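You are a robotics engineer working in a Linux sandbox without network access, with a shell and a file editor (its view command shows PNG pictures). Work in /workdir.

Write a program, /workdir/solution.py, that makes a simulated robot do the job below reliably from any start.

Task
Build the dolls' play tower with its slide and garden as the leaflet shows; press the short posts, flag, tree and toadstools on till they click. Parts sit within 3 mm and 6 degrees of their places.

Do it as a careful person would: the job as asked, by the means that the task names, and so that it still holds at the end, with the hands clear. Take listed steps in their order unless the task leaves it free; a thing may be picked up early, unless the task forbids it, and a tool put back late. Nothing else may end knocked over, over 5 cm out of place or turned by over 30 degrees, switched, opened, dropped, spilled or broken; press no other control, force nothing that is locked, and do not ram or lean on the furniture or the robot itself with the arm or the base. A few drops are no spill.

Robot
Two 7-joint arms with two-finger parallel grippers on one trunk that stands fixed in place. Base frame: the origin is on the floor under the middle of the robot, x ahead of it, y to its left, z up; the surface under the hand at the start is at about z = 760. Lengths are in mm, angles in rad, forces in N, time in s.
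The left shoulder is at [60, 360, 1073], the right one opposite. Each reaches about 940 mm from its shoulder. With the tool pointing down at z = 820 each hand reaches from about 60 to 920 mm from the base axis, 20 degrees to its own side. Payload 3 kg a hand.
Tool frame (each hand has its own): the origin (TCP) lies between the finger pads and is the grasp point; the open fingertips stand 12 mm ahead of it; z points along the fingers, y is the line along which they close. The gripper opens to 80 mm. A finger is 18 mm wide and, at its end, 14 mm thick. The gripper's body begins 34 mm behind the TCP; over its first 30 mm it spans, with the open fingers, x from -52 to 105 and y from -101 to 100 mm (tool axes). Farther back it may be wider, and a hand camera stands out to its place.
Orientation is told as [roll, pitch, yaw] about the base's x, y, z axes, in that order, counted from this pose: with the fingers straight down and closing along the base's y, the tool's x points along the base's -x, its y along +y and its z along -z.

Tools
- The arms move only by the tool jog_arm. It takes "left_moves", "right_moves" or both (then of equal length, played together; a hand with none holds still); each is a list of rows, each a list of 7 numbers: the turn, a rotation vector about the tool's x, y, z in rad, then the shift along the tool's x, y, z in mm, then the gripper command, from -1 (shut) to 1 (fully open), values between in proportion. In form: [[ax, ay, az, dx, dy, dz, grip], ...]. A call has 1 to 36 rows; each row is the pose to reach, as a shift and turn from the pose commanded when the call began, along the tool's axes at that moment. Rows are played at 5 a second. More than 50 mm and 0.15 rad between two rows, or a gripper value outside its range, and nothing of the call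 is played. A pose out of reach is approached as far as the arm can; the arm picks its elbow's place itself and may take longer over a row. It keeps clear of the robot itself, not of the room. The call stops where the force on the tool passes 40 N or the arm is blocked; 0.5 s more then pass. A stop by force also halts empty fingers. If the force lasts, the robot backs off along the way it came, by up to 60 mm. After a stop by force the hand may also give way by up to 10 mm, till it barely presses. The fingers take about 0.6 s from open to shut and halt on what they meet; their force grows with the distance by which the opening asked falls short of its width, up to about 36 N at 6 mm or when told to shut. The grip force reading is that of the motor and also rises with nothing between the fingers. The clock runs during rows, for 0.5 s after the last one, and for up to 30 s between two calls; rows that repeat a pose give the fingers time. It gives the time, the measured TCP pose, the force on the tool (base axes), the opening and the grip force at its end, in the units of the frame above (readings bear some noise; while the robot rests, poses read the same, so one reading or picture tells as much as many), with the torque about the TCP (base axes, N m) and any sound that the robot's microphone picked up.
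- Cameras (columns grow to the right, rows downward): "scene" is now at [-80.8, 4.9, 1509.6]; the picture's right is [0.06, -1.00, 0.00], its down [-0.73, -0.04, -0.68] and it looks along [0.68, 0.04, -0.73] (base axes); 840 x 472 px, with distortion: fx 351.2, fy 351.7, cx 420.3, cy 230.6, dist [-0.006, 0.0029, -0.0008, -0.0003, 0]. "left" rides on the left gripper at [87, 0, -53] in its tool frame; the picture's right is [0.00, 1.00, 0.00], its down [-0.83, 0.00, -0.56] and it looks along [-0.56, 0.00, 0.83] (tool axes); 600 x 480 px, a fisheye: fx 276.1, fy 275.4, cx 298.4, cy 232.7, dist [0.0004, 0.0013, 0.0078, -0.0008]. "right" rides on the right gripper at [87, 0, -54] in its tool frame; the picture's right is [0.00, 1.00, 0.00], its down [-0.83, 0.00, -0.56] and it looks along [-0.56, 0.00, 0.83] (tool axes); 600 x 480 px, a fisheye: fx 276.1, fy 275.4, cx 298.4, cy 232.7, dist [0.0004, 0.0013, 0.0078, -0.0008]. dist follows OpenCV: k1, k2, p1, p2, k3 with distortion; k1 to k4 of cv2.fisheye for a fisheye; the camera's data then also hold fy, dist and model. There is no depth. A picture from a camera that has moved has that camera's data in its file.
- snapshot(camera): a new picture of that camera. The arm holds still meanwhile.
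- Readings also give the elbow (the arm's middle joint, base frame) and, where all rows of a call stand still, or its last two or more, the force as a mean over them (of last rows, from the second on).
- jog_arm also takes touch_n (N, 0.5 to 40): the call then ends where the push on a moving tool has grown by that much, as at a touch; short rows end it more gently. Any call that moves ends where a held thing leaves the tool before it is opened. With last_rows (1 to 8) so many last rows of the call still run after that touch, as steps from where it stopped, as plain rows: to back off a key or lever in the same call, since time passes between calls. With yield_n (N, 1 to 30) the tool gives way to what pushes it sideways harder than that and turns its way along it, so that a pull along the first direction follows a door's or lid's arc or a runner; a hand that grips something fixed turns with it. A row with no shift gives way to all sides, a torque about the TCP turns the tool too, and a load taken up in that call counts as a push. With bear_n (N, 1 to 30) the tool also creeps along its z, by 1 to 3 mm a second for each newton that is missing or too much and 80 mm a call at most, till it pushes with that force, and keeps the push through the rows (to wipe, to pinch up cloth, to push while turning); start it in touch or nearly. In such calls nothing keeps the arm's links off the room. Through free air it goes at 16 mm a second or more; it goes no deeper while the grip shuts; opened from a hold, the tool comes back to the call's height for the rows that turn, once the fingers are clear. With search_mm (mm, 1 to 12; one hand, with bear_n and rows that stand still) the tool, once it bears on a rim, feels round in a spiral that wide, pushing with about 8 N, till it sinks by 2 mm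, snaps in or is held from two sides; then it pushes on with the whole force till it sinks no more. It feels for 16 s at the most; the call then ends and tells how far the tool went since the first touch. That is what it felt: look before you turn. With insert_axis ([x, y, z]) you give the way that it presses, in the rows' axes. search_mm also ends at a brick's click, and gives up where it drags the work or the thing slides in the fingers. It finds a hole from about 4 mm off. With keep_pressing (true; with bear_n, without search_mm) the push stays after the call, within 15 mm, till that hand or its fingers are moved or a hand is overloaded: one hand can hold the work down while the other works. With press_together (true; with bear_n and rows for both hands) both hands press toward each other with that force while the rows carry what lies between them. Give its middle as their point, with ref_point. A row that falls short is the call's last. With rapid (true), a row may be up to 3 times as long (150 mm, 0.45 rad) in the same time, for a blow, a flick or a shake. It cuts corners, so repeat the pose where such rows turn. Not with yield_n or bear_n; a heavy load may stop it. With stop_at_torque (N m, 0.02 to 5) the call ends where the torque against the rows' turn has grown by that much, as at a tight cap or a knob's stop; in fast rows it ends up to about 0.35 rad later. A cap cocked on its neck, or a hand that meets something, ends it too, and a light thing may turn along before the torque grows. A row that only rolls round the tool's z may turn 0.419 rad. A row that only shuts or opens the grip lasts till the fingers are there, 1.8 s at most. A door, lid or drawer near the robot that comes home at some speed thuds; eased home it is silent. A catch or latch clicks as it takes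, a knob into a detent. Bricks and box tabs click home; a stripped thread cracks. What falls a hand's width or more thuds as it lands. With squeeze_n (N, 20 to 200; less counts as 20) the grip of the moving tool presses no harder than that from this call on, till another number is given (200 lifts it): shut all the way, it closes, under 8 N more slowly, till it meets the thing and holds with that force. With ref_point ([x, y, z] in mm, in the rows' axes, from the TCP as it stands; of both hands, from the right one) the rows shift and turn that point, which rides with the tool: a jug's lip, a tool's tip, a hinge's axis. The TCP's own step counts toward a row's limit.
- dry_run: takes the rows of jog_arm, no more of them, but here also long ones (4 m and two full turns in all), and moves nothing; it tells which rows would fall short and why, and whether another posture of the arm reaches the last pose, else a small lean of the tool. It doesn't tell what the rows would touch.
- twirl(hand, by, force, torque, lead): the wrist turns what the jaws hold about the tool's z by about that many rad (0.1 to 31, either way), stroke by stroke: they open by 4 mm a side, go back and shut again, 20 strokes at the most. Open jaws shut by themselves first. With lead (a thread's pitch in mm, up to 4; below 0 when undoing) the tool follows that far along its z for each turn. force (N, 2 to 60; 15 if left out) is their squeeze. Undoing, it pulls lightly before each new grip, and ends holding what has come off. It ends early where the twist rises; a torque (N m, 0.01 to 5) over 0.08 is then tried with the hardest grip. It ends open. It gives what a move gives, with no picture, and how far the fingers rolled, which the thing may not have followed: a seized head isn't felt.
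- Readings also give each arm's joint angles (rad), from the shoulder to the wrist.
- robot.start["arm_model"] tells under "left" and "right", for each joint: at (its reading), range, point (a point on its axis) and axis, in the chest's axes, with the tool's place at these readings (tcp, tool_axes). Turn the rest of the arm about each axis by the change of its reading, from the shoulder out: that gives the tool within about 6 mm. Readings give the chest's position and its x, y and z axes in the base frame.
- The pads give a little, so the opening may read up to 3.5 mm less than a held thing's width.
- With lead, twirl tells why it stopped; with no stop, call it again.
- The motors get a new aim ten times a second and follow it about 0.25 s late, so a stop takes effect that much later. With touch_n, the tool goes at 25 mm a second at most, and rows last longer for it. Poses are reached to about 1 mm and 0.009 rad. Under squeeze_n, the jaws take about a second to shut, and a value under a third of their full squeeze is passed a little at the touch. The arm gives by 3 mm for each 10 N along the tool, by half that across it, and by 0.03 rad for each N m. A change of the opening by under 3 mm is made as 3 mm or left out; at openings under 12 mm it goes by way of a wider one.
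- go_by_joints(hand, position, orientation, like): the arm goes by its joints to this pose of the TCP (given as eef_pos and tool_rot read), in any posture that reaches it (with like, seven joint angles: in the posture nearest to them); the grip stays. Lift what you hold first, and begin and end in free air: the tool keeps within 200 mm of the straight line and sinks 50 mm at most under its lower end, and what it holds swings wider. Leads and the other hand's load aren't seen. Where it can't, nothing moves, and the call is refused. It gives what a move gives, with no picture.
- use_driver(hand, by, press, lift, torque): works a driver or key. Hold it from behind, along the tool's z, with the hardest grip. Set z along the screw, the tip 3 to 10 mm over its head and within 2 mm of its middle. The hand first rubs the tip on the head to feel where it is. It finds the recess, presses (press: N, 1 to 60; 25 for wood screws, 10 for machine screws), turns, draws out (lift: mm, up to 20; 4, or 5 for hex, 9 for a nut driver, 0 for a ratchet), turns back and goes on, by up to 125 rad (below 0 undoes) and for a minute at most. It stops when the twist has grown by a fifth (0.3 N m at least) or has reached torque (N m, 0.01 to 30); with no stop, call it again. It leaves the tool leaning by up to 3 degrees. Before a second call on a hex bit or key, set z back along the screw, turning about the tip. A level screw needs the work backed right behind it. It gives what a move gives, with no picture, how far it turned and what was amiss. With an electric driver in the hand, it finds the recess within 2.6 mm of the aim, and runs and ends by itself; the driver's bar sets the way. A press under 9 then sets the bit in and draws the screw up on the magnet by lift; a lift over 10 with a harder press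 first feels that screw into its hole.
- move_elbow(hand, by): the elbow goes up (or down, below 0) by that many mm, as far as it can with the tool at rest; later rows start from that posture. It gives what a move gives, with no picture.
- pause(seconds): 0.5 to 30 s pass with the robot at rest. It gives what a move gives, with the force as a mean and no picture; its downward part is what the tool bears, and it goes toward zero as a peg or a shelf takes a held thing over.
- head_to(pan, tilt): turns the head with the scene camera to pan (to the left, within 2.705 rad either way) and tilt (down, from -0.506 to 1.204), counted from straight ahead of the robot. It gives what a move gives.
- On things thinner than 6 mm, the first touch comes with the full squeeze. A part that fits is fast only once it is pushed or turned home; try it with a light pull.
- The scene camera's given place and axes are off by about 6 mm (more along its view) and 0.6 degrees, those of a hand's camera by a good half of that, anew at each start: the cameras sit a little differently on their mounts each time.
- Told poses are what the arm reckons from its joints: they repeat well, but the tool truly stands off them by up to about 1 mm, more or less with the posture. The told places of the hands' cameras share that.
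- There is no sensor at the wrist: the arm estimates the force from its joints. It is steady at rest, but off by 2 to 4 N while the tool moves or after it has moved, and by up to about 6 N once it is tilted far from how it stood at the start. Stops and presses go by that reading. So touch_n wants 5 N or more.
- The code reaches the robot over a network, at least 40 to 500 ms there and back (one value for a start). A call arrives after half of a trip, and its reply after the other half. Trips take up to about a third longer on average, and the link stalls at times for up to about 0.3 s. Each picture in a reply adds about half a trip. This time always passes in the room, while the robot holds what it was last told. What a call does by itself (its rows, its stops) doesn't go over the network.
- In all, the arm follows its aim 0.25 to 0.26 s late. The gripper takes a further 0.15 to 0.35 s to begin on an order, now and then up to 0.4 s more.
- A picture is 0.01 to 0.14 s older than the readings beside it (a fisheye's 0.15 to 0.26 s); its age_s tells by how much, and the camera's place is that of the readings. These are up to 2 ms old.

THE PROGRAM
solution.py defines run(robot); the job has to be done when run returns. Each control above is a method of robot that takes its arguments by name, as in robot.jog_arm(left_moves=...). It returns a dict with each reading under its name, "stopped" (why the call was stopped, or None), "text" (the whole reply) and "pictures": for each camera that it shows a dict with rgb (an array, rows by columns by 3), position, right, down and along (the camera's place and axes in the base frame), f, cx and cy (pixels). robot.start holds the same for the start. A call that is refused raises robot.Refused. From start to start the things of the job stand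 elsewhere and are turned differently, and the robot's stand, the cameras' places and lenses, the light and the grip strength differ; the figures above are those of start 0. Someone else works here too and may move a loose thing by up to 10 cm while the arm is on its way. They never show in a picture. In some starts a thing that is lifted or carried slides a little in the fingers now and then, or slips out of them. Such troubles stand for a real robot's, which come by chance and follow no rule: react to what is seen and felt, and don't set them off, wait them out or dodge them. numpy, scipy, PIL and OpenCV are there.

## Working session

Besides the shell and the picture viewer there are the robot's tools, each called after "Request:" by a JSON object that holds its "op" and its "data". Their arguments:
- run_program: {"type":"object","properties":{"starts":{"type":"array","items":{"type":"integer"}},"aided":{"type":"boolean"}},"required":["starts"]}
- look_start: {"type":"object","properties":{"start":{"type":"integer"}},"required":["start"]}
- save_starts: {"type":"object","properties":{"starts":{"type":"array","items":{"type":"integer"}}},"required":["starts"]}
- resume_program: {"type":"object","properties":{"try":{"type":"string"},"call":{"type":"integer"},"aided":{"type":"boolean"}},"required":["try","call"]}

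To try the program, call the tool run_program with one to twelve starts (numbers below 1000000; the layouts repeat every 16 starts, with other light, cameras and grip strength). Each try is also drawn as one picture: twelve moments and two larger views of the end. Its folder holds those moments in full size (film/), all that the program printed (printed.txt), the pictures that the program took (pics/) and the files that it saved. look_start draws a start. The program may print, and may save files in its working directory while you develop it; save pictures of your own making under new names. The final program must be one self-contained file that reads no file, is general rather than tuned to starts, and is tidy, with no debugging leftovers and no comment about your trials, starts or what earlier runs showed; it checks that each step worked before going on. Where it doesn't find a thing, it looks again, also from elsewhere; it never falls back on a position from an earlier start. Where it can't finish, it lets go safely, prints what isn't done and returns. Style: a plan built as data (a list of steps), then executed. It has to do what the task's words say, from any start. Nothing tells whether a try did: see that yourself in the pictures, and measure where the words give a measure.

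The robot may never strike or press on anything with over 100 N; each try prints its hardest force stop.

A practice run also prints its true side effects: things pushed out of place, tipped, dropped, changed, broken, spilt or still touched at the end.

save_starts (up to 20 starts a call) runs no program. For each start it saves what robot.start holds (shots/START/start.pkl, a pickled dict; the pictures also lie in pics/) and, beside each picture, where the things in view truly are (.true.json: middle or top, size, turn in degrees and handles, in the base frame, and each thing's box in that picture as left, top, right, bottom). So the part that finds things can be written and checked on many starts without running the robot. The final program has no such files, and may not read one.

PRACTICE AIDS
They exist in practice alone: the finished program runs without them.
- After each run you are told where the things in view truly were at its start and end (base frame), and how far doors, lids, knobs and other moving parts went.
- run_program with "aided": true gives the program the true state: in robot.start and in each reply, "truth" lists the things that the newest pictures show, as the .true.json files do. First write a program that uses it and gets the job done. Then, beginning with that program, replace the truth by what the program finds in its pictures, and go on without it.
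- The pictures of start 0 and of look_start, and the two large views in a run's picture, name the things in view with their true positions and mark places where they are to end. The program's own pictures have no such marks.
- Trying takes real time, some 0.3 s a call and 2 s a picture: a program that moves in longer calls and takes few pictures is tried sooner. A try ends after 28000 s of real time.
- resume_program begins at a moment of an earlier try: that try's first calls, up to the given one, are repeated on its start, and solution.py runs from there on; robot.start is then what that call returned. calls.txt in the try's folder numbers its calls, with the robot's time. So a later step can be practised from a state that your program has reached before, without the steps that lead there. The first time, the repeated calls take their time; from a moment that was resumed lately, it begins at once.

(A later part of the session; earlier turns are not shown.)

```bash
cd /workdir; cat src/d_arm.py src/e_table.py
```

```text
# ---------------------------------------------------------------------------
# The arms
# ---------------------------------------------------------------------------

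FULL_OPENING = 80.0
WRIST_BACK, WRIST_OFFSET = 207.0, 88.0
UPPER_ARM, FOREARM = 326.6, 392.8
LONGEST_STRETCH = 708.0
SPIN_RANGE = (-203 * DEG, 116 * DEG)
GIVE = 0.33                   # mm for each newton
GUARD = 9.0                   # the force at which a move near things ends
TOUCHED = "changed by as much as was asked"


@cache
def hand_boxes(opening):
    """The hand as (lowest corner, highest corner) of boxes in the tool's frame, each mirrored in y; pads first."""
    inner = opening / 2
    return np.array([
        [(-9, inner, -7), (9, inner + 14, 12)],
        [(-10, inner + 1, -15), (10, inner + 19, -7)],
        [(-11, inner + 3, -34), (11, inner + 26, -15)],
        [(-22, -103, -75), (22, 103, -34)],
        [(-32, -103, -112), (32, 103, -75)],
        [(-53, -17, -85), (-20, 17, -44)],
        [(75, -15, -88), (112, 15, -46)],
        [(20, -15, -105), (100, 15, -80)],
        [(-46, -90, -160), (46, 90, -112)],
        [(-48, -48, -270), (48, 48, -160)],
    ], np.float32)


def hand_in_view(opening):
    """The fingers and the palm, which hide a part of each picture."""
    pieces = [box(*corners.T) for corners in hand_boxes(opening)[:4]]
    return Shape(pieces + [piece * [1, -1, 1] for piece in pieces[:3]], 200)


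class Trouble(Exception):
    """A move or a check that did not work."""


class Arm:
    """One arm with its gripper and camera: what it can reach, and the calls that move it."""

    def __init__(self, robot, name):
        self.robot, self.name = robot, name
        self.side = 1 if name == "left" else -1
        self.shoulder = np.add(robot.start["chest position"], robot.start["arm_model"][name]["point"][1])
        self._read(robot.start)
        self.opening = FULL_OPENING
        self.camera = inverse(self.pose) @ told_pose(robot.start["pictures"][name])
        self.mount = np.eye(4)
        self.failures = []        # (pose, penalty) of what did not work

    def _read(self, reply):
        self.reply = reply
        self.pose = shift(*reply[f"{self.name}_eef_pos"])
        self.pose[:3, :3] = Rotation.from_euler("xyz", reply[f"{self.name}_tool_rot"]).as_matrix() @ FINGERS_DOWN[:3, :3]
        self.width = reply[f"{self.name}_width"]
        self.force = np.array(reply[f"{self.name}_ft_force"], float)

    def _inward(self, position, axis):
        """The direction across the tool's axis in which the wrist joins the forearm."""
        toward = self.shoulder - position + WRIST_BACK * axis
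        return unit(toward - axis * (toward @ axis))

    def wrist(self, pose):
        position, axis = pose[:3, 3], pose[:3, 2]
        return position - WRIST_BACK * axis + WRIST_OFFSET * self._inward(position, axis)

    def stretch(self, pose):
        return float(np.linalg.norm(self.wrist(pose) - self.shoulder))

    def spin(self, pose):
        """About the angle of the last joint, counted alike for both arms."""
        inward = self._inward(pose[:3, 3], pose[:3, 2])
        middle = sum(SPIN_RANGE) / 2
        return wrap(self.side * math.atan2(inward @ pose[:3, 1], inward @ pose[:3, 0]) - middle) + middle

    def posed(self, position, axis, spin):
        """The tool's pose with this position, direction and angle of the last joint."""
        inward = self._inward(position, axis)
        pose = shift(*position)
        pose[:3, :3] = np.column_stack([inward, np.cross(axis, inward), axis])
        return pose @ turn(z=-self.side * spin)

    def reaches(self, pose):
        return self.stretch(pose) < LONGEST_STRETCH and SPIN_RANGE[0] < self.spin(pose) < SPIN_RANGE[1]

    def drawn_in(self, pose):
        """The pose, moved level toward the shoulder as far as is needed to reach it."""
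        offset = self.wrist(pose) - self.shoulder
        excess = np.linalg.norm(offset[:2]) - math.sqrt((LONGEST_STRETCH - 2) ** 2 - offset[2] ** 2)
        return shift(*-unit(offset[:2]) * max(excess, 0)) @ pose

    def forearm(self, pose):
        """Points along the forearm, from the wrist on, with the elbow up."""
        wrist = self.wrist(pose)
        span = np.linalg.norm(self.shoulder - wrist)
        along = (self.shoulder - wrist) / span
        cosine = min((FOREARM ** 2 + span ** 2 - UPPER_ARM ** 2) / (2 * FOREARM * span), 1)
        direction = cosine * along + 0.5 * math.sqrt(1 - cosine ** 2) * unit(UP - along * along[2])
        return wrist + np.outer([0, 70, 140, 210], direction)

    def between(self, start, goal, share):
        """The pose a share of the way from start to goal that keeps the last joint in its range."""
        spins = self.spin(start), self.spin(goal)
        if angle_between(start, goal) < 0.3 and abs(spins[1] - spins[0]) < math.pi:
            return blend(start, goal, share)
        position, axis, spin = (a + (b - a) * share for a, b in ((start[:3, 3], goal[:3, 3]), (start[:3, 2], goal[:3, 2]), spins))
        return self.posed(position, unit(axis), spin)

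    def through(self, waypoints, step, angle=0.14):
        """Poses through the waypoints, with the first of them, no farther apart than step and angle."""
        poses = waypoints[:1]
        for start, goal in zip(waypoints, waypoints[1:]):
            count, leg = math.ceil(max(distance(start, goal) / step, 1)), None
            while not leg or max(map(angle_between, leg, leg[1:])) > angle:
                leg = [self.between(start, goal, share) for share in np.linspace(0, 1, count + 1)]
                count += 1 + count // 8
            if distance(start, goal) > 0.01 or angle_between(start, goal) > 1e-4:
                poses += leg[1:]
        return poses

    def outlook(self, target, distance_off, spin, tilt):
        """The tool's pose from which the camera looks at the target, as nearly as the arm reaches."""
        toward = target - self.shoulder
        pose = turn(z=math.atan2(toward[1], toward[0]) + self.side * spin) @ turn(y=tilt) @ FINGERS_DOWN
        pose[:3, 3] = target - apply(pose @ self.camera, UP * distance_off)
        return self.drawn_in(pose)

    def _rows(self, poses):
        steps = [inverse(self.pose) @ pose for pose in poses]
        return [[*map(float, rotation_vector(step)), *map(float, step[:3, 3]), self.opening / 40 - 1] for step in steps]

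    def can_follow(self, waypoints):
        """Whether the robot's own check finds the way through these poses in reach."""
        poses = self.through([self.pose] + waypoints, 400, 1.0)
        try:
            reply = self.robot.dry_run(**{f"{self.name}_moves": self._rows(poses)})
        except self.robot.Refused:
            return True
        return "fall short" not in reply["text"]

    def play(self, poses, **options):
        """Plays the poses as rows. Gives the reason if the arm stopped on the way."""
        for first in range(0, len(poses), 36):
            self._read(self.robot.jog_arm(**{f"{self.name}_moves": self._rows(poses[first:first + 36])}, **options))
            if self.reply["stopped"]:
                return self.reply["stopped"]
        return None

    def path(self, waypoints, step):
        """Rows through the waypoints, easing round each."""
        poses = []
        for start, goal in zip([self.pose] + waypoints, waypoints):
            leg = self.through([start, goal], step)[1:]
            poses += leg + leg[-1:]
        return poses + waypoints[-1:]

    def move(self, waypoints, step):
        stopped = self.play(self.path(waypoints, step))
        if stopped:
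            raise Trouble(f"the arm stopped: {stopped}")

    def touch(self, poses, force):
        """Plays the poses till the force has grown by so much. Tells whether it has."""
        stopped = self.play(poses, touch_n=force)
        if stopped and TOUCHED not in stopped:
            raise Trouble(f"the arm stopped: {stopped}")
        return bool(stopped)

    def ease(self, waypoints, step=20.0):
        """Moves near things, and gives up if something resists twice in the same place."""
        poses, start = self.path(waypoints, step), self.pose
        while self.touch(poses, GUARD):
            trace("touched", round(distance(start, self.pose), 1), self.force)
            if distance(start, self.pose) < 1.5:
                raise Trouble("the hand met something")
            start = self.pose
            poses = poses[min(range(len(poses)), key=lambda k: distance(poses[k], start)):]

    def push(self, way, force):
        """Goes slowly along a vector till the force has grown by so much. Tells whether it has."""
        return self.touch(self.path([shift(*way) @ self.pose], 1.0), force)

    def press(self, force):
        """Presses down from a touch, a little toward the shoulder, since the arm gives way outward under load."""
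        inward = unit((self.shoulder - self.pose[:3, 3]) * [1, 1, 0])
        return self.push((0.15 * inward - UP) * (GIVE * force + 2.5), force)

    def grip(self, opening):
        self.opening = float(np.clip(opening, 0, FULL_OPENING))
        self.play([self.pose] * 2)

    def look(self):
        view = View(self.robot.snapshot(camera=self.name)["pictures"][self.name], self)
        self.pose = view.tool = view.told @ inverse(self.camera)
        view.hand = hand_in_view(self.width)
        return view


# ---------------------------------------------------------------------------
# What lies on the table, as far as the pictures have shown it
# ---------------------------------------------------------------------------

# The shares of an outline that have to lie on edges for a fit to count, and to be beyond doubt.
GOOD_SHARE, SURE_SHARE = 0.45, 0.65
LYING = (6, 6, 1.0, 0.003, 0.003, 0.12)


@dataclass(eq=False)
class Thing:
    kind: Kind
    pose: np.ndarray
    seen_from: float = math.inf       # the distance of the camera that gave the pose
    step: Step = None                 # the step that built it in
    lost: bool = False

    @property
    def middle(self):
        return apply(self.pose, self.kind.solid.middle)

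    def outside(self, points):
        """How far the points lie beside the thing's outline on the table; below 0 within it."""
        return (np.abs(apply(inverse(self.pose), points)[..., :2]) - self.kind.solid.high[:2]).max(-1)


def varied(kind, pose, values):
    """The pose, shifted and turned about the kind's middle along the axes in which it is given."""
    middle = apply(pose, kind.solid.middle)
    return shift(*middle) @ nudge(values) @ shift(*-middle) @ pose


def offset_between(kind, pose, other):
    """The distance and the angle between two poses of a kind, leaving out the turns that do not change it."""
    gap = float(np.linalg.norm(apply(pose, kind.solid.middle) - apply(other, kind.solid.middle)))
    if not kind.folds:
        return gap, lean(inverse(pose) @ other)
    return gap, min(angle_between(pose @ alike, other) for alike in kind.turns)


def aligned(kind, pose, like):
    """Of the poses in which the kind looks the same as at pose, the one that is turned most nearly as like is."""
    if kind.folds:
        return min((pose @ alike for alike in kind.turns), key=lambda option: angle_between(option, like))
    between = inverse(pose) @ like
    return pose @ turn(z=math.atan2(between[1, 0] - between[0, 1], between[0, 0] + between[1, 1]))


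class Table:
    def __init__(self):
        self.height = 760.0
        self.plate = None
        self.trays, self.parts = [], []
        self.clutter = np.zeros((0, 3), np.float32)
        self.bare_spots, self.holders = [], []

    @property
    def things(self):
        return self.parts + [self.plate] * (self.plate is not None)

    def floor(self, points):
        """The height of the table, tray or plate under the points."""
        heights = np.full(points.shape[:-1], self.height)
        for tray in self.trays:
            heights[tray.outside(points) < 0] = self.height + TRAY_FLOOR
        if self.plate:
            heights[self.plate.outside(points) < 0] = self.height + PLATE_TOP
        return heights

    def beyond_work(self, points):
        """How far the points lie beside or behind the trays and the plate, where other people's things stand."""
        bases = self.trays + [self.plate] * (self.plate is not None)
        if not bases:
            return np.full(points.shape[:-1], 200.0)
        gaps = np.min([base.outside(points) for base in bases], axis=0)
        front = min(apply(base.pose, base.kind.solid.corners)[:, 0].min() for base in bases)
        return np.minimum(gaps, points[..., 0] - front)

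    def map_clutter(self, views):
        """Keeps the points near the work that stand on the table and through which no view shows a bare surface."""
        grid = level_grid(8.0)[:, :, None] + np.outer(self.height + np.arange(16, 270, 8.0), UP)
        beyond = self.beyond_work(grid[:, :, 0])
        nearby = (beyond > 8) & (beyond < 140)
        points = grid[nearby]
        hidden, bare = np.zeros(points.shape[:2]), np.zeros(points.shape[:2], bool)
        for view in views:
            pixels = view.pixels(apply(inverse(view.pose), points))
            shown = sample(view.open_part, pixels) > 0.9
            surface = np.maximum.reduce([view.likely(colour) for colour in ("white", "sand", "lawn")])
            clear = sample(cv2.blur(surface, (7, 7)), pixels) > 0.85
            bare |= shown & clear
            hidden += shown & ~clear
        filled = np.zeros(grid.shape[:3], bool)
        filled[nearby] = ~bare & (hidden >= 3)
        lumps = ndimage.label(ndimage.binary_dilation(filled), np.ones((3, 3, 3)))[0]
        self.clutter = grid[filled & np.isin(lumps, lumps[:, :, :3])].astype(np.float32)

    def map_bare_spots(self, views):
        """Keeps places in front of the work where the table is bare all round."""
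        grid = level_grid(8.0) + UP * self.height
        votes, voters = 0, 0.5
        for view in views:
            pixels = view.pixels(apply(inverse(view.pose), grid))
            shown = sample(view.open_part, pixels) > 0.9
            votes, voters = votes + shown * sample(view.likely("white"), pixels), voters + shown
        bare = ndimage.binary_erosion(votes / voters > 0.6, np.ones((17, 17)), border_value=1)
        spots = grid[::7, ::7][bare[::7, ::7]]
        self.bare_spots = spots[(self.beyond_work(spots) < 0) & (np.abs(spots[:, 1]) < 330)]

    def obstacles(self, without=(), ahead=()):
        """Points all over the things that the hand and its load must keep clear of, once the steps ahead are done."""
        clouds = [apply(thing.pose, thing.kind.solid.surface) for thing in self.parts if thing not in without]
        clouds += [apply(self.plate.pose @ step.seat, step.kind.solid.surface) for step in ahead]
        if self.plate:
            clouds.append(apply(self.plate.pose, PLATE.solid.surface[PLATE.solid.surface[:, 2] > PLATE_TOP + 1]))
        clouds += [apply(tray.pose, TRAY_RIM.surface) for tray in self.trays]
        return np.vstack(clouds + [[0, 0, 0]]).astype(np.float32)

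    def blockers(self, view, kind, pose, without=None):
        """The hand and the things that may hide a part of the kind at this pose, in the camera's frame."""
        to_camera = inverse(view.pose)
        target = apply(to_camera @ pose, kind.solid.middle)
        found = [(view.hand, to_camera @ view.tool)]
        for thing in self.parts:
            middle, radius = apply(to_camera, thing.middle), thing.kind.solid.radius
            along = np.clip(middle @ unit(target), 0, np.linalg.norm(target))
            if thing is not without and np.linalg.norm(middle - along * unit(target)) < radius + kind.solid.radius:
                found.append((thing.kind.solid, to_camera @ thing.pose))
        return found

    def sights(self, views, kind, pose, without=None):
        """What there is to fit of a kind at about this pose."""
        looks = kind.looks + [(PLATE_HOLES, "dark")] * (kind is PLATE)
        return [(view, shape, colour, blockers) for view in views
                for blockers in [self.blockers(view, kind, pose, without)] for shape, colour in looks]

    def fitted(self, views, kind, pose, sigmas=LYING, reaches=(6, 3, 2), without=None):
        """The pose near the given one that the views show, and how well they do."""
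        sights = self.sights(views, kind, pose, without)
        to_cameras = [inverse(sight[0].pose) for sight in sights]

        def poses_at(values):
            moved = varied(kind, pose, values)
            return [to_camera @ moved for to_camera in to_cameras]

        result = fit(sights, poses_at, sigmas, reaches)
        return varied(kind, pose, result.values), result

    def overlaps(self, kind, pose, without=None):
        """Whether a kind at this pose would be in the same place as a known thing."""
        points = apply(pose, kind.solid.surface[::5])
        middle = apply(pose, kind.solid.middle)
        for thing in self.trays if kind is TRAY else self.parts:
            apart = np.linalg.norm(thing.middle - middle)
            if thing is without or apart > thing.kind.solid.radius + kind.solid.radius:
                continue
            if apart < 10 or (thing.kind.solid.gap(apply(inverse(thing.pose), points)) < -1).mean() > 0.03:
                return True
        return False

    def search(self, views, kind, allowed=None, rests=None, without=None):
        """Yields the poses at which the views show the kind, best guess first; allowed picks the places to try."""
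        if kind in (TRAY, PLATE):
            found = flat_guesses(views, kind, self.height)
        else:
            found = [guess for rest in rests or [shift(z=kind.raised)] for guess in guesses(views, kind, rest, self.floor, allowed)]
        found.sort(key=lambda guess: -guess[0])
        tried = []
        while found and found[0][0] > 0.15 and len(tried) < 10:
            place = apply(found[0][1], kind.solid.middle)
            here = [np.linalg.norm(apply(pose, kind.solid.middle) - place) < 0.6 * kind.solid.radius for _, pose in found]
            rivals = []
            for (score, pose), near in zip(found, here):
                if near and score > 0.6 * found[0][0] and len(rivals) < 4:
                    if all(offset_between(kind, pose, rival)[1] > 0.45 for rival in rivals):
                        rivals.append(pose)
            found = [guess for guess, near in zip(found, here) if not near]
            tried.append(place)
            fits = [self.fitted(views, kind, pose, reaches=(8, 5, 3, 2), without=without) for pose in rivals]
            pose, result = max(fits, key=lambda pair: pair[1].matched * pair[1].share)
            if result.share > (0.3 if kind is TRAY else GOOD_SHARE) and result.matched > 25 and not self.overlaps(kind, pose, without):
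                yield pose, result

    def follow(self, view, thing):
        """Brings a thing's pose up to date from a view. Tells whether it is not where it was."""
        kind, away = thing.kind, np.linalg.norm(thing.middle - view.pose[:3, 3])
        if away > 400:
            return False
        pose, result = self.fitted([view], kind, thing.pose, reaches=(8, 4, 2), without=thing)
        if result.sought < 50:
            return False
        if result.share < SURE_SHARE:
            trace("unsure", kind.name, round(result.share, 2), round(result.sought), round(away))
            rest = shift(*-thing.pose[:2, 3], -self.floor(thing.middle[None])[0]) @ thing.pose
            for other, better in islice(self.search([view], kind, around(thing.middle, 130), [rest], thing), 1):
                if better.share > result.share + 0.15:
                    pose, result = other, better
        if result.share < GOOD_SHARE:
            thing.lost = result.share < 0.2
            return thing.lost
        gap, angle = offset_between(kind, thing.pose, pose)
        moved = gap > 6 or angle > 0.15
        if moved or away < 1.3 * thing.seen_from:
            thing.seen_from = away
            if thing is self.plate:
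                self.move_plate(pose)
            thing.pose = aligned(kind, pose, thing.pose)
        return moved

    def review(self, view, things):
        """Follows those of the things that are loose, and raises Trouble if one of them has been moved."""
        moved = [thing.kind.name for thing in things if not (thing.step or thing.lost) and self.follow(view, thing)]
        if moved:
            raise Trouble(f"not where it was: {', '.join(moved)}")

    def stands(self, part):
        """Lists (cost, pose) where the part could be set aside upright, best first."""
        others = np.array([other.middle[:2] for other in self.parts if other is not part]
                          + [(self.plate.pose @ step.seat)[:2, 3] for step in PLAN])
        found = [(4.0, pose) for kind, pose in self.holders
                 if kind is part.kind and np.linalg.norm(others - pose[:2, 3], axis=1).min() > 20]
        for spot in self.bare_spots if part.kind.stands else []:
            room = np.linalg.norm(others - spot[:2], axis=1).min()
            cost = (max(170 - room, 0) / 30) ** 2 + (np.linalg.norm(spot - self.plate.middle) / 300) ** 2
            yaws = np.arange(0, 2 * math.pi / part.kind.folds, math.pi / 2) if part.kind.folds else [0]
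            found += [(cost, shift(*spot) @ turn(z=yaw)) for yaw in yaws]
        return sorted(found, key=lambda stand: stand[0])[:20]

    def move_plate(self, pose):
        """Takes a new pose of the plate, with what is built on it."""
        for part in self.parts:
            if part.step:
                part.pose = pose @ inverse(self.plate.pose) @ part.pose
        self.plate.pose = pose


def anywhere(points):
    return np.ones(points.shape[:-1], bool)


def around(place, radius):
    return lambda points: np.linalg.norm(points[..., :2] - place[:2], axis=-1) < radius
```

```bash
cd /workdir; cat src/f_planner.py src/g_survey.py
```

```text
# ---------------------------------------------------------------------------
# Choosing grips and ways
# ---------------------------------------------------------------------------

# The least gap that each of the hand's boxes keeps from other things.
BOX_GAPS = np.array([1.5, 2, 2, 3, 4, 4, 5, 5, 6, 8], np.float32)
FOREARM_RADIUS = 70.0
GREATEST_LEAN = 62 * DEG
TILTS = [0] + [sign * tilt for tilt in [*range(8, 65, 8), *range(75, 166, 15)] for sign in (1, -1)] + [180]
# How far back along its fingers the hand stops to look before it takes a part and after it has let go.
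STAND_OFF = shift(z=-45)
# How far a part rises plumb once it is free of what held it.
LIFT = 14.0


def box_gaps(boxes, points):
    """The distance from each box, mirrored in y, to the nearest of the points."""
    points = points[(points[:, 2] < 45) & (np.abs(points[:, :2]) < 145).all(1)]
    x, y, z = points[:, 0], np.abs(points[:, 1]), points[:, 2]
    squares = sum(np.maximum(np.maximum(boxes[:, 0, k, None] - along, along - boxes[:, 1, k, None]), 0) ** 2
                  for k, along in enumerate((x, y, z)))
    return np.sqrt(squares.min(1, initial=900))


def in_frame(pose, points):
    return (points - pose[:3, 3].astype(np.float32)) @ pose[:3, :3].astype(np.float32)


@cache
def swept_boxes(opening):
    """The hand's boxes with all the room that they pass through on the way in along the fingers."""
    boxes = hand_boxes(opening).copy()
    boxes[:, 0, 2] = -400
    return boxes


@cache
def hand_corners(opening):
    corners = np.array([box(*corners.T) for corners in hand_boxes(opening)])
    return np.concatenate([corners, corners * [1, -1, 1]], axis=1)


@dataclass(eq=False)
class Grip:
    pinch: Pinch
    frame: np.ndarray         # at the pinch, with y from pad to pad, in the part's frame
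    tool: np.ndarray          # in the part's frame
    cost: float

    @property
    def opening(self):
        return max(self.pinch.width + 11, 15.0)


@cache
def grips(kind):
    """The ways in which the hand fits round a kind of part, simplest first."""
    found = []
    for pinch in kind.pinches:
        for yaw in pinch.yaws:
            for tilt in TILTS:
                for rank, back in enumerate(pinch.backs):
                    frame = shift(*pinch.point) @ turn(z=yaw * DEG)
                    tool = frame @ turn(y=tilt * DEG) @ FINGERS_DOWN @ shift(z=-back)
                    grip = Grip(pinch, frame, tool, pinch.cost + 0.6 * rank + min((tilt / 25) ** 2, 2 + abs(tilt) / 20))
                    points = in_frame(tool, kind.solid.surface.astype(np.float32))
                    if (box_gaps(swept_boxes(grip.opening), points).min() > 1
                            and box_gaps(hand_boxes(pinch.width + 1)[1:], points).min() > 0.5):
                        found.append(grip)
    return sorted(found, key=lambda grip: grip.cost)


@dataclass
class Reach:
    """One hand's way to hold a part where it lies, or where it is to lie."""
    arm: Arm
    grip: Grip
    part: np.ndarray
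    tool: np.ndarray
    cost: float


@dataclass
class Move:
    """A part's way from where it lies to its seat, or to where it is set aside."""
    part: Thing
    take: Reach
    put: Reach
    cost: float
    step: Step = None


class Planner:
    """Judges poses and ways of the hands among the things on the table, leaving out those that are handled."""

    def __init__(self, table, *handled, ahead=()):
        self.table = table
        self.points = table.obstacles(handled, ahead)
        self.crops, self.known = {}, {}

    def near(self, pose):
        """The obstacles and the clutter that a hand at about this pose could touch."""
        cell = tuple((pose[:3, 3] / 20).round())
        if cell not in self.crops:
            middle = np.array(cell) * 20
            self.crops[cell] = [points[(np.linalg.norm(points[:, :2] - middle[:2], axis=1) < 300) & (points[:, 2] > middle[2] - 90)]
                                for points in (self.points, self.table.clutter)]
        return self.crops[cell]

    def room(self, arm, pose, opening, swept=False):
        """By how much the hand and forearm stay clear of the kit and the surface, and of the clutter."""
        boxes = swept_boxes(opening) if swept else hand_boxes(opening)
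        corners = apply(pose, hand_corners(opening))
        above = (corners[..., 2] - self.table.floor(corners)).min(1) - BOX_GAPS
        if above.min() < 0:
            return float(above.min()), 0.0
        forearm = arm.forearm(pose).astype(np.float32)
        rooms = []
        for points in self.near(pose):
            high = points[points[:, 2] > forearm[:, 2].min() - FOREARM_RADIUS - 25]
            to_forearm = np.linalg.norm(high[:, None] - forearm, axis=2).min(initial=forearm[:, 2].min() - self.table.height - 30)
            rooms.append(min((box_gaps(boxes, in_frame(pose, points)) - BOX_GAPS).min(), to_forearm - FOREARM_RADIUS))
        return float(min(rooms[0], above[2:].min())), float(rooms[1])

    def overhang(self, pose, opening):
        """How far the hand stands out low over the part of the table where other things are."""
        corners = apply(pose, hand_corners(opening)).reshape(-1, 3)
        lowness = np.clip((self.table.height + 270 - corners[:, 2]) / 120, 0, 1)
        return float(max((self.table.beyond_work(corners) * lowness).max(), 0))

    def strain(self, arm, pose, opening, lift, bound):
        """How awkward a pose is from which the hand rises straight by lift; infinite if that is over bound."""
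        raised = shift(z=lift) @ pose
        if pose[2, 2] > -math.cos(GREATEST_LEAN) or not all(map(arm.reaches, (pose, raised, pose @ STAND_OFF))):
            return math.inf
        spin = arm.spin(pose)
        cost = ((max(abs(arm.stretch(raised) - 490) - 160, 0) / 40) ** 2 + 0.05 * abs(spin)
                + max(1 - min(spin - SPIN_RANGE[0], SPIN_RANGE[1] - spin) / 0.4, 0) ** 2
                + (max(self.overhang(pose, opening) - 20, 0) / 45) ** 2
                + sum(penalty for bad, penalty in arm.failures if distance(pose, bad) < 15 and angle_between(pose, bad) < 0.2))
        for at in (pose, raised):
            if cost >= bound:
                return math.inf
            room, to_clutter = self.room(arm, at, opening, swept=True)
            cost += 0.5 * (max(7 - room, 0) / 4) ** 2 + (max(12 - to_clutter, 0) / 4) ** 2 if room >= 0 else math.inf
        return cost if cost < bound else math.inf

    def reach(self, arm, grip, kind, pose, lift, bound=math.inf, taking=False):
        """The least awkward way to hold a part at a pose with this grip, or None."""
        key = arm, grip, pose.tobytes(), lift
        best, tried = self.known.get(key, (None, 0.0))
        if not best and tried < bound:
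            tried, cant = bound, grip.pinch.cant * DEG * taking
            for askew in (0, cant, -cant) if cant else (0,):
                for alike in kind.turns:
                    tool, extra = pose @ alike @ grip.tool @ turn(x=askew), 3.0 * (askew != 0)
                    cost = extra + self.strain(arm, tool, grip.opening, lift, (best.cost if best else bound) - extra)
                    if cost < math.inf:
                        best = Reach(arm, grip, pose @ alike, tool, cost)
            self.known[key] = best, tried
        return best if best and best.cost < bound else None

    def transfer(self, arms, part, target, travel, bound):
        """The best move under a bound of cost that brings a part to a pose in one grip, or None."""
        best = None
        for grip in grips(part.kind):
            for arm in arms:
                take = self.reach(arm, grip, part.kind, part.pose, LIFT, bound - grip.cost, taking=True)
                put = take and self.reach(arm, grip, part.kind, target, travel + LIFT, bound - grip.cost - take.cost)
                if put:
                    best = Move(part, take, put, grip.cost + take.cost + put.cost)
                    bound = best.cost
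        return best

    @cached_property
    def tree(self):
        return cKDTree(np.vstack([self.points, self.table.clutter]))

    def least_room(self, arm, poses, opening, load):
        """The least room along the poses for the hand and for its load, given as points in the tool's frame."""
        least = math.inf
        for pose in poses:
            least = min(least, *self.room(arm, pose, opening))
            if load is not None:
                points = apply(pose, load)
                least = min(least, self.tree.query(points, distance_upper_bound=30)[0].min() - 2,
                            (points[:, 2] - self.table.floor(points)).min())
        return least

    def way_up(self, arm, pose, height, opening, load=None):
        """Waypoints from a pose up to a height, plumb or back along the fingers."""
        rise = max(height - pose[2, 3], 0)
        ways = []
        for direction in (UP, -pose[:3, 2])[::1 if load is not None else -1]:
            poses = [shift(*direction * part / direction[2]) @ pose for part in np.linspace(0, rise, int(rise / 12) + 2)]
            way = [within for within in poses if arm.reaches(within)][-1:] + [arm.drawn_in(poses[-1])]
            room = self.least_room(arm, arm.through([pose] + way, 12)[1:], opening, load)
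            ways.append((room, way))
            if room > 3:
                break
        return max(ways, key=lambda pair: pair[0])[1]

    def route(self, arm, goal, opening, load=None):
        """Waypoints up from where the hand is, across and down to the goal."""
        lowest = max(arm.pose[2, 3], goal[2, 3])
        for height in np.arange(lowest, max(lowest + 1, self.table.height + 480), 20):
            up, down = (self.way_up(arm, end, height, opening, load) for end in (arm.pose, goal))
            across = arm.through([up[-1], down[-1]], 25)
            overhangs = [self.overhang(pose, opening) for pose in across]
            if (max(overhangs) < max(overhangs[0], overhangs[-1], 25) + 10 and all(map(arm.reaches, across[1:]))
                    and all(self.least_room(arm, [pose], opening, load) > 16 for pose in across)):
                return up + down[::-1] + [goal]
        raise Trouble("there is no free way for the hand")


# ---------------------------------------------------------------------------
# Moving about and looking
# ---------------------------------------------------------------------------

# Spin and tilt (degrees) of the hand and the camera's distance for the views of the plate that calibrate a camera.
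CALIBRATION_VIEWS = [(0, 0, 260), (75, 25, 215), (0, -18, 290), (-85, 5, 250), (-170, 32, 200), (-170, 0, 250)]
LOOKOUTS = [(540, 330), (620, 110), (760, 330), (420, 200)]
# The pictures tell the table's height no better than this; within it, the told height holds.
HEIGHT_DOUBT = 3.5


class Surveyor:
    """Moves the hands freely and keeps the table's state up to date."""

    def __init__(self, robot):
        self.arms = [Arm(robot, "left"), Arm(robot, "right")]
        self.table = Table()

    def upright(self, arm, x, y, height):
        """The pose with the fingers down at a height above the table, as nearly as the arm reaches."""
        return arm.drawn_in(arm.posed(np.array([x, y, self.table.height + height]), -UP, 0.0))

    def travel(self, arm, goal):
        """Takes an empty hand to a pose in free air."""
        arm.move(Planner(self.table).route(arm, goal, arm.opening), 38)

    def park(self, arm):
        rest = self.upright(arm, 380, arm.side * 520, 340)
        if distance(arm.pose, rest) > 20:
            self.travel(arm, rest)

    def call_up(self, arm):
        """Gets the other hand out of the way."""
        for other in self.arms:
            if other is not arm:
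                self.park(other)

    def find_bases(self):
        """Finds the plate and the trays; gives the views that were taken."""
        table, views = self.table, []
        for x, y in LOOKOUTS:
            for arm in sorted(self.arms, key=lambda arm: -abs(arm.pose[1, 3])):
                if abs(y) < 250:
                    self.call_up(arm)
                self.travel(arm, self.upright(arm, x, arm.side * y, 330))
                views.append(arm.look())
            table.plate = next((Thing(PLATE, pose) for pose, _ in table.search(views, PLATE)), None)
            table.trays = []
            for pose, _ in table.search(views, TRAY):
                table.trays.append(Thing(TRAY, pose))
            if table.plate and len(table.trays) >= 2:
                break
        if not table.plate:
            raise Trouble("the plate is not to be seen")
        return views

    def calibrate(self, arm):
        """Finds how the camera really sits on the hand, from views of the plate; gives the views."""
        table, views = self.table, []
        for spin, tilt, distance_off in CALIBRATION_VIEWS:
            self.travel(arm, arm.outlook(table.plate.middle, distance_off, spin * DEG, tilt * DEG))
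            views.append(arm.look())
        for leeway, reaches in ((3.0, (14, 7, 3)), (0.02, (4, 3, 2))):
            plate, mount = shift(z=table.height - table.plate.pose[2, 3]) @ table.plate.pose, arm.mount
            sights = table.sights(views, PLATE, plate)

            def poses_at(values):
                moved = varied(PLATE, plate, values[:6])
                return [inverse(sight[0].told @ mount @ nudge(values[6:])) @ moved for sight in sights]

            result = fit(sights, poses_at, (8, 8, leeway, 0.002, 0.002, 0.05, 3, 3, 3, 0.01, 0.01, 0.01), reaches)
            if result.share < 0.5:
                raise Trouble("the views of the plate do not agree")
            arm.mount = mount @ nudge(result.values[6:])
            table.plate.pose = varied(PLATE, plate, result.values[:6])
            if abs(result.values[2]) > HEIGHT_DOUBT:
                table.height = table.plate.pose[2, 3]
        trace(arm.name, arm.mount[:3, 3], round(result.share, 2))
        return views

    def view_tray(self, arm, tray):
        views = []
        x, y = tray.middle[:2]
        for ahead, outward, height in ((-100, -30, 220), (-30, 110, 290), (120, 90, 290), (90, -40, 220)):
            self.travel(arm, self.upright(arm, x + ahead, y + arm.side * outward, height))
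            views.append(arm.look())
        return views

    def take_stock(self, views, allowed):
        """Adds the parts of the kit that are still missing, where the views show them."""
        for kind, count in KIT:
            missing = count - sum(part.kind is kind for part in self.table.parts)
            for pose, _ in islice(self.table.search(views, kind, allowed), missing):
                self.table.parts.append(Thing(kind, pose, 300))

    def survey(self):
        table = self.table
        views, tray_views = self.find_bases(), {}
        for arm in self.arms:
            self.call_up(arm)
            views += self.calibrate(arm)
            for tray in table.trays:
                if tray.middle[1] * arm.side > 0:
                    tray_views[tray] = self.view_tray(arm, tray)
        for tray, seen in tray_views.items():
            tray.pose = table.fitted(seen, TRAY, shift(z=table.height - tray.pose[2, 3]) @ tray.pose, reaches=(10, 5, 3))[0]
            self.take_stock(seen, lambda points: tray.outside(points) < 5)
            views += seen
        table.map_clutter(views)
        table.map_bare_spots(views)
        table.holders = [(part.kind, part.pose) for part in table.parts if not part.kind.stands]
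```

```bash
cd /workdir; cat src/h_hands.py src/i_builder.py; cat dev/rec.py dev/core.py; cat build.sh
```

```text
# ---------------------------------------------------------------------------
# Taking a part and setting it down
# ---------------------------------------------------------------------------

# How far a part may be expected to sit from its pose in the fingers: as it was taken, and after it has slid.
AS_TAKEN = (1.5, 0.7, 0.8, 0.01, 0.03, 0.03)
SLID = (6, 0.7, 6, 0.02, 0.25, 0.05)
CLICK_FORCES = (20, 29, 33, 33)


@dataclass
class Hold:
    """A part between the fingers."""
    arm: Arm
    part: Thing
    grip: Grip
    inside: np.ndarray        # the part's pose in the tool's frame

    @property
    def pose(self):
        return self.arm.pose @ self.inside

    @property
    def load(self):
        return apply(self.inside, self.part.kind.solid.surface[::3])

    def tool_for(self, seat, height):
        """The tool's pose at which the part stands at a height over a seat."""
        return shift(z=height) @ aligned(self.part.kind, seat, self.pose) @ inverse(self.inside)


class Handler(Surveyor):
    """Picks and places parts under the eye of the hand's camera."""

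    hold = None

    def pick(self, part, take):
        table, arm, grip = self.table, take.arm, take.grip
        part.pose = take.part
        relative = inverse(part.pose) @ take.tool
        self.call_up(arm)
        arm.opening = grip.opening
        ready = take.tool @ STAND_OFF
        way = Planner(table).way_up(arm, ready, ready[2, 3] + 60, grip.opening)
        self.travel(arm, way.pop())
        views = [arm.look()]
        table.review(views[-1], table.things)
        arm.ease(way + [part.pose @ relative @ STAND_OFF])
        views.append(arm.look())
        table.review(views[-1], [part])
        pose, result = table.fitted(views, part.kind, part.pose, (3, 3, 0.6, 0.003, 0.003, 0.1), (4, 2), part)
        trace("part", result.values.round(3), round(result.share, 2), round(result.matched))
        part.pose = aligned(part.kind, pose, take.part)
        tool = part.pose @ relative
        arm.ease([tool @ shift(z=-36), tool], 8)
        arm.grip(0)
        if abs(arm.width + 0.5 - grip.pinch.width) > 3:
            raise Trouble(f"the fingers shut to {arm.width:.1f} mm")
        x, _, z = apply(inverse(arm.pose) @ part.pose, grip.pinch.point) - apply(inverse(grip.tool), grip.pinch.point)
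        self.hold = Hold(arm, part, grip, shift(x, 0, z) @ inverse(grip.tool))

    def inspect_hold(self, view):
        """Measures how the part sits between the fingers."""
        hold, kind = self.hold, self.hold.part.kind
        to_camera = inverse(view.pose) @ view.tool
        sights = [(view, shape, colour, [(view.hand, to_camera)]) for shape, colour in kind.looks]

        def inside(values):
            return hold.inside @ hold.grip.frame @ nudge(values) @ inverse(hold.grip.frame)

        firm, slid = (fit(sights, lambda values: [to_camera @ inside(values)] * len(sights), sigmas, reaches)
                      for sigmas, reaches in ((AS_TAKEN, (6, 3, 2)), (SLID, (24, 12, 6, 3, 2))))
        trace("hold", *[f"{r.values[:3].round(1)} {(r.values[3:] / DEG).round(1)} {r.share:.2f} {r.matched:.0f}" for r in (firm, slid)])
        result = firm if firm.matched > 0.85 * slid.matched else slid
        if result.share < GOOD_SHARE:
            raise Trouble("the part is not seen between the fingers")
        hold.inside = inside(result.values)
        hold.part.pose = hold.pose

    def find_seat(self, views, move):
        """Where the part has to go, as the plate and the parts that take it show in the views."""
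        table, step = self.table, move.step
        if not step:
            return move.put.part
        table.review(views[-1], [table.plate])
        pose, result = table.fitted(views, PLATE, table.plate.pose, (3, 3, 0.6, 0.004, 0.004, 0.03), (3, 2))
        trace("plate", result.values.round(3), round(result.share, 2), round(result.matched))
        table.move_plate(pose)
        seat = table.plate.pose @ step.seat
        sights, poses = [], []
        for host in table.parts:
            if host.step and host.kind is step.host:
                nominal = aligned(host.kind, table.plate.pose @ host.step.seat, host.pose)
                found = table.sights(views, host.kind, nominal, host)
                sights += found
                poses += [inverse(seat) @ nominal] * len(found)
        if not sights:
            return seat

        def poses_at(values):
            return [inverse(sight[0].pose) @ seat @ nudge(values) @ pose for sight, pose in zip(sights, poses)]

        result = fit(sights, poses_at, (1.5, 1.5, 0.3, 0.002, 0.002, 0.02), (6, 3, 2))
        trace("host", result.values.round(3), round(result.share, 2), round(result.matched))
        return seat @ nudge(result.values)

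    def line_up(self, seat, height):
        """Brings the held part exactly over a seat, coming down to it each time so that the joints rest alike."""
        hold = self.hold
        for _ in range(3):
            goal = hold.tool_for(seat, height)
            if np.linalg.norm((hold.pose - seat)[:2, 3]) < 0.35 and angle_between(goal, hold.arm.pose) < 0.007:
                break
            hold.arm.move([shift(z=5) @ goal, goal], 10)
            trace("lined", (hold.pose - seat)[:3, 3], round(angle_between(goal, hold.arm.pose) / DEG, 1))

    def sink(self, seat):
        """Lowers the held part till it touches. Gives its height over the seat."""
        hold = self.hold
        hold.arm.push(-UP * (max((hold.pose - seat)[2, 3], 0) + 5), 6)
        trace("sunk", (hold.pose - seat)[:3, 3], hold.arm.force)
        return (hold.pose - seat)[2, 3]

    def insert(self, seat, step):
        """Lets the held part down into its seat, feeling for it if need be. Tells whether it is in."""
        arm = self.hold.arm
        self.line_up(seat, step.travel + 3)
        for help_it in (None, "press", "search"):
            if help_it == "press":
                arm.press(14)
            elif help_it == "search":
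                arm.play([arm.pose] * 2, bear_n=10, search_mm=4, insert_axis=[float(v) for v in -arm.pose[2, :3]])
                trace("search", (self.hold.pose - seat)[:3, 3], arm.reply["text"].split("head pan")[1][22:])
            if self.sink(seat) < 3.5:
                return True
        return False

    def place(self, move):
        hold, table, step = self.hold, self.table, move.step
        arm, part = hold.arm, hold.part
        travel = step.travel if step else part.kind.raised
        planner, width = Planner(table, part), hold.grip.pinch.width
        arm.ease([shift(z=LIFT) @ arm.pose], 8)
        ready = shift(z=travel + LIFT) @ move.put.tool
        way = planner.way_up(arm, ready, ready[2, 3] + 35, width, hold.load)
        arm.move(planner.route(arm, way[-1], width, hold.load), 30)
        views, seat = [], move.put.part
        for height in (None, travel + LIFT, travel + 3) if step else (None, travel + 6):
            if height:
                arm.ease([hold.tool_for(seat, height)], 12)
            views = views[-1:] + [arm.look()]
            self.inspect_hold(views[-1])
            seat = self.find_seat(views, move)
            trace("off", (hold.pose - seat)[:3, 3], round(offset_between(part.kind, seat, hold.pose)[1] / DEG, 1))
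        if step:
            if not self.insert(seat, step):
                raise Trouble("the part does not go in")
            for force in CLICK_FORCES if step.clicks else (10,):
                arm.press(force)
                trace("press", force, (hold.pose - seat)[:3, 3], arm.force, arm.reply.get("heard"))
                if arm.reply.get("heard"):
                    break
        else:
            self.sink(seat)
        part.pose, part.step = aligned(part.kind, seat, hold.pose), step
        arm.grip(hold.grip.opening)
        self.hold = None
        arm.ease([arm.pose @ STAND_OFF])
        view = arm.look()
        table.review(view, [table.plate])
        pose, result = table.fitted([view], part.kind, part.pose, (0.7, 0.7, 5, 0.02, 0.02, 0.05), (16, 8, 4, 2), part)
        trace("placed", result.values[:3], result.values[3:] / DEG, round(result.share, 2), round(result.matched), "plate", table.plate.pose[:3, 3])


# ---------------------------------------------------------------------------
# Carrying out the plan
# ---------------------------------------------------------------------------

DETOUR_COST = 3.5
WORST_COST = 60.0


class Builder(Handler):
    """Chooses the moves for each step and sees them through."""

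    def loose(self, kind=None):
        return [part for part in self.table.parts if not part.step and kind in (None, part.kind)]

    def open_steps(self):
        return [step for step in PLAN if not any(part.step is step for part in self.table.parts)]

    def set_aside(self, part, bound):
        """The best move that stands a part where it can be taken to its seat later, or None."""
        table, best, steps = self.table, None, self.open_steps()
        step = next(step for step in steps if step.kind is part.kind)
        now, later = Planner(table, part), Planner(table, part, ahead=steps[:steps.index(step)])
        for cost, stand in table.stands(part):
            move = now.transfer(self.arms, part, stand, part.kind.raised, bound - cost)
            onward = move and later.transfer(self.arms, Thing(part.kind, stand), table.plate.pose @ step.seat, step.travel,
                                             bound - cost - move.cost)
            if onward:
                best = move
                best.cost = bound = cost + move.cost + onward.cost
        return best

    def next_move(self, step):
        """The move that does the step, or one that makes way for it."""
        table, best, bound = self.table, None, WORST_COST
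        seat = table.plate.pose @ step.seat
        for part in self.loose(step.kind):
            move = Planner(table, part).transfer(self.arms, part, seat, step.travel, bound)
            if move:
                best, bound, move.step = move, move.cost, step
        bound -= DETOUR_COST
        for part in self.loose(step.kind) if bound > 0 else []:
            move = self.set_aside(part, bound)
            if move:
                best, bound = move, move.cost
            for other in self.loose():
                if other is not part and min(distance(other.pose, part.pose), distance(other.pose, seat)) < 140:
                    freed = Planner(table, part, other).transfer(self.arms, part, seat, step.travel, bound)
                    move = freed and self.set_aside(other, bound - freed.cost)
                    if move:
                        best, bound = move, move.cost + freed.cost
        if not best:
            raise Trouble("no hand can bring the part to its place")
        return best

    def carry_out(self, step):
        while step in self.open_steps():
            move = self.next_move(step)
            trace("==", move.part.kind.name, move.step and move.step.name, move.take.arm.name, round(math.acos(-move.take.tool[2, 2]) / DEG), move.take.grip.pinch.point, round(move.cost, 1))
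            self.pick(move.part, move.take)
            self.place(move)


def run(robot):
    builder = Builder(robot)
    builder.survey()
    for step in PLAN:
        builder.carry_out(step)
# dev only: records replies for replay, saves the state at each step for resuming
import pickle as _pk, traceback as _tb, time as _tm, os as _os, json as _js
np.set_printoptions(precision=2,suppress=True,linewidth=200)
_R=[None]
_LOG=open('trace.txt','w')
def trace(*a): print(f'[{_R[0].base+len(_R[0].log)}]' if _R[0] else '',*a,file=_LOG,flush=True)
class _Rec:
    def __init__(s,r): s._r=r; s.start=r.start; s.Refused=r.Refused; s.log=[]; s.base=0
    def __getattr__(s,name):
        f=getattr(s._r,name)
        def call(**kw):
            try: rep=f(**kw)
            except s.Refused as e:
                s.log.append((name,kw,('refused',str(e)))); trace('REFUSED',name,e); raise
            d=dict(rep)
            if d.get('pictures'): d['pictures']={c:{**p,'rgb':cv2.imencode('.jpg',np.asarray(p['rgb']),[1,98,cv2.IMWRITE_JPEG_SAMPLING_FACTOR,cv2.IMWRITE_JPEG_SAMPLING_FACTOR_444])[1]} for c,p in d['pictures'].items()}
            s.log.append((name,kw,d)); return rep
        return call
_KINDS={k.name:k for k in [k for k,_ in KIT]+[TRAY,PLATE]}
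class _P(_pk.Pickler):
    def persistent_id(s,o):
        if isinstance(o,Kind): return ('kind',o.name)
        if isinstance(o,Step) and any(o is x for x in PLAN): return ('step',o.name)
        if isinstance(o,_Rec): return ('robot',0)
        if isinstance(o,type) and globals().get(o.__name__) is o and o.__module__==Kind.__module__: return ('cls',o.__name__)
class _U(_pk.Unpickler):
    def persistent_load(s,p):
        return {'kind':lambda n:_KINDS[n],'step':lambda n:[x for x in PLAN if x.name==n][0],'robot':lambda n:_R[0],'cls':lambda n:globals()[n]}[p[0]](p[1])
_run=run; _carry=Builder.carry_out
_CFG=_js.load(open('/workdir/dev/cfg.json'))
class _Stop(BaseException): pass
def _saving(self,step,*a):
    n=_R[0].base+len(_R[0].log)
    if step.name==_CFG.get('until'): raise _Stop()
    with open(f'state_{n}.pkl','wb') as f: _P(f).dump(self.__dict__)
    trace('state',step.name); return _carry(self,step,*a)
Builder.carry_out=_saving
def run(robot):
    r=_R[0]=_Rec(robot); t=_tm.time()
    try:
        if robot.start.get('clock',1)>0.5 and _CFG.get('state'):
            r.base=int(_CFG['state'].split('state_')[1].split('.')[0])
            def init(self,robot):
                self.__dict__.update(_U(open(_CFG['state'],'rb')).load())
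            Builder.__init__=init; Builder.survey=lambda self:None
            def skipping(self,step,*a):
                if not any(p.step is step for p in self.table.parts): return _saving(self,step,*a)
            Builder.carry_out=skipping
        _run(r)
    except _Stop: pass
    except Exception as e: trace(_tb.format_exc()); print(repr(e))
    finally:
        _pk.dump((robot.start,r.log),open('rec.pkl','wb')); print('calls',len(r.log),'real s',round(_tm.time()-t),'cpu s',round(_tm.process_time()))
import glob,pickle,sys,os,json,time
for _f in sorted(glob.glob('/workdir/src/[a-y]_*.py')):
    exec(compile(open(_f).read(),_f,'exec'))
class FakeRobot:
    class Refused(Exception): pass
    def __init__(s,start): s.start=start
def save(name,rgb):
    if rgb.dtype!=np.uint8: rgb=(np.clip(rgb,0,1)*255).astype(np.uint8)
    cv2.imwrite('/workdir/pics/'+name+'.png',np.ascontiguousarray(rgb[...,::-1]))
def overlay(view,items,k=4,pad=14,size=None,flip=True,whole=False):
    """items: (shape, pose in camera frame)"""
    px=np.vstack([view.pixels(apply(T,s.outline(inverse(T)[:3,3],2000)[0])) for s,T in items]+[np.zeros((0,2))])
    px=px[(np.abs(px)<2000).all(1)]
    if whole or not len(px): lo=np.zeros(2);hi=view.size
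    else: lo=np.maximum(px.min(0)-pad,0).astype(int); hi=np.minimum(px.max(0)+pad,view.size).astype(int)
    if size:
        k=min(size[0]/(hi-lo)[0],size[1]/(hi-lo)[1]); c=(lo+hi)/2; W,H=size
    else:
        c=(lo+hi)/2; W,H=((hi-lo)*k).astype(int)
    M=np.array([[k,0,W/2-k*c[0]],[0,k,H/2-k*c[1]]])
    if flip: M=np.array([[-k,0,W/2+k*c[0]],[0,-k,H/2+k*c[1]]])
    im=(np.clip(cv2.warpAffine(view.rgb,M,(int(W),int(H)),flags=cv2.INTER_CUBIC),0,1)*255).astype(np.uint8)
    for u in px@M[:,:2].T+M[:,2]:
        cv2.circle(im,(int(round(u[0]*16)),int(round(u[1]*16))),14 if k>1.6 else 6,(255,255,0),-1,cv2.LINE_AA,4)
    return im
def ortho(view,cam,o,ex,ey,w,h,res=5,step=10,grid=True):
    u=(np.arange(int(w*res))+.5)/res-w/2; v=h/2-(np.arange(int(h*res))+.5)/res
    P=np.asarray(o,float)+u[None,:,None]*np.asarray(ex,float)+v[:,None,None]*np.asarray(ey,float)
    im=(np.clip(cv2.remap(view.rgb,view.pixels(apply(inverse(cam),P)).astype(np.float32),None,cv2.INTER_CUBIC),0,1)*255).astype(np.uint8)
    if grid:
      for k in range(-60,61):
        x=int(round((k*step+w/2)*res-.5)); y=int(round((h/2-k*step)*res-.5))
        if 0<=x<im.shape[1]:
            im[::4,x]=(255,255,255) if k else (0,0,255); cv2.putText(im,str(k*step),(x+2,12),0,.4,(0,0,0),1)
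        if 0<=y<im.shape[0]:
            im[y,::4]=(255,255,255) if k else (0,0,255); cv2.putText(im,str(k*step),(2,y-2),0,.4,(0,0,0),1)
    return im
def tile(ims,cols):
    H=max(i.shape[0] for i in ims); W=max(i.shape[1] for i in ims)
    ims=[np.pad(i,((0,H-i.shape[0]),(0,W-i.shape[1]),(0,0))) for i in ims]
    ims+= [np.zeros_like(ims[0])]*(-len(ims)%cols)
    return np.vstack([np.hstack(ims[i:i+cols]) for i in range(0,len(ims),cols)])
def truth(s):
    T={}
    for c in ['scene','left','right']:
        for t in json.load(open(f'/workdir/shots/{s}/pics/000_{c}.true.json'))['things']:
            T[(t['name'],tuple(t['centre']))]=t
    o={}
    for t in T.values(): o.setdefault(t['name'],[]).append(t)
    return o
np.set_printoptions(precision=2,suppress=True,linewidth=160)
class Replay:
    class Refused(Exception): pass
    class End(BaseException): pass
    def __init__(s,folder,stop=None):
        f=glob.glob(f'/workdir/runs/{folder}*/rec.pkl')[0]
        s.start,s.log=pickle.load(open(f,'rb')); s.n=0; s.stop=stop
    def __getattr__(s,name):
        def call(**kw):
            if s.n>=len(s.log) or s.n==s.stop: raise s.End()
            nm,k,rep=s.log[s.n]; s.n+=1
            if nm!=name: print('replay diverged at',s.n,nm,name); raise s.End()
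            if isinstance(rep,tuple): raise s.Refused(rep[1])
            rep=dict(rep)
            if rep.get('pictures'): rep['pictures']={c:{**p,'rgb':cv2.imdecode(p['rgb'],1)} for c,p in rep['pictures'].items()}
            return rep
        return call
class _U(pickle.Unpickler):
    def persistent_load(s,p):
        K={k.name:k for k in [k for k,_ in KIT]+[TRAY,PLATE]}
        return {'kind':lambda n:K[n],'step':lambda n:[x for x in PLAN if x.name==n][0],'robot':lambda n:None,'cls':lambda n:globals()[n]}[p[0]](p[1])
def state(folder,n,robot=None):
    b=Builder.__new__(Builder); b.__dict__.update(_U(open(glob.glob(f'/workdir/runs/{folder}*/state_{n}.pkl')[0],'rb')).load())
    for a in b.arms: a.robot=robot
    return b
def trace(*a): print(*a)
def tilt_of(g): return round(math.degrees(math.atan2(g.tool[2,0],-g.tool[2,2])))
def replay(folder,n,stop,show=None):
    """runs the builder on recorded replies from state n up to call stop; gives builder and the views with snapshots of hold/table"""
    R=Replay(folder); base=0
    if R.start.get('clock',1)>0.5: base=min(int(f.split('state_')[1][:-4]) for f in glob.glob(f'/workdir/runs/{folder}*/state_*.pkl'))
    R.n=n-base; R.stop=stop-base; b=state(folder,n,R); seen={}; _l=Arm.look; _p=Arm.play; last=[None]
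    def note():
        if last[0]:
            k,v=last[0]; seen[k]=(v,[(t.kind,t.pose.copy()) for t in b.table.things]); last[0]=None
    def look(self):
        note(); v=_l(self); last[0]=(R.n+base,v); return v
    def play(self,*a,**k):
        note(); return _p(self,*a,**k)
    Arm.look=look; Arm.play=play
    try:
        for st in b.open_steps(): b.carry_out(st)
    except R.End: pass
    except Trouble as e: print('Trouble',e)
    finally: note(); Arm.look=_l; Arm.play=_p
    return b,seen
def shown(seen,k,names,size=(420,420),also=(),pad=25):
    v,things=seen[k]; cam=inverse(v.pose)
    c=[(np.linalg.norm(p[:3,3]-v.tool[:3,3]),kd,p) for kd,p in things if kd.name in names]
    _,kd,p=min(c,key=lambda x:x[0])
    return overlay(v,[(kd.looks[0][0],cam@p)]+[(sh,cam@things[-1][1]) for sh in also],size=size,pad=pad)
#!/bin/bash
# build.sh [extra dev files]  -> solution.py
cd /workdir; cat src/[a-z]_*.py "$@" > solution.py; python -m py_compile solution.py && wc -l solution.py
```

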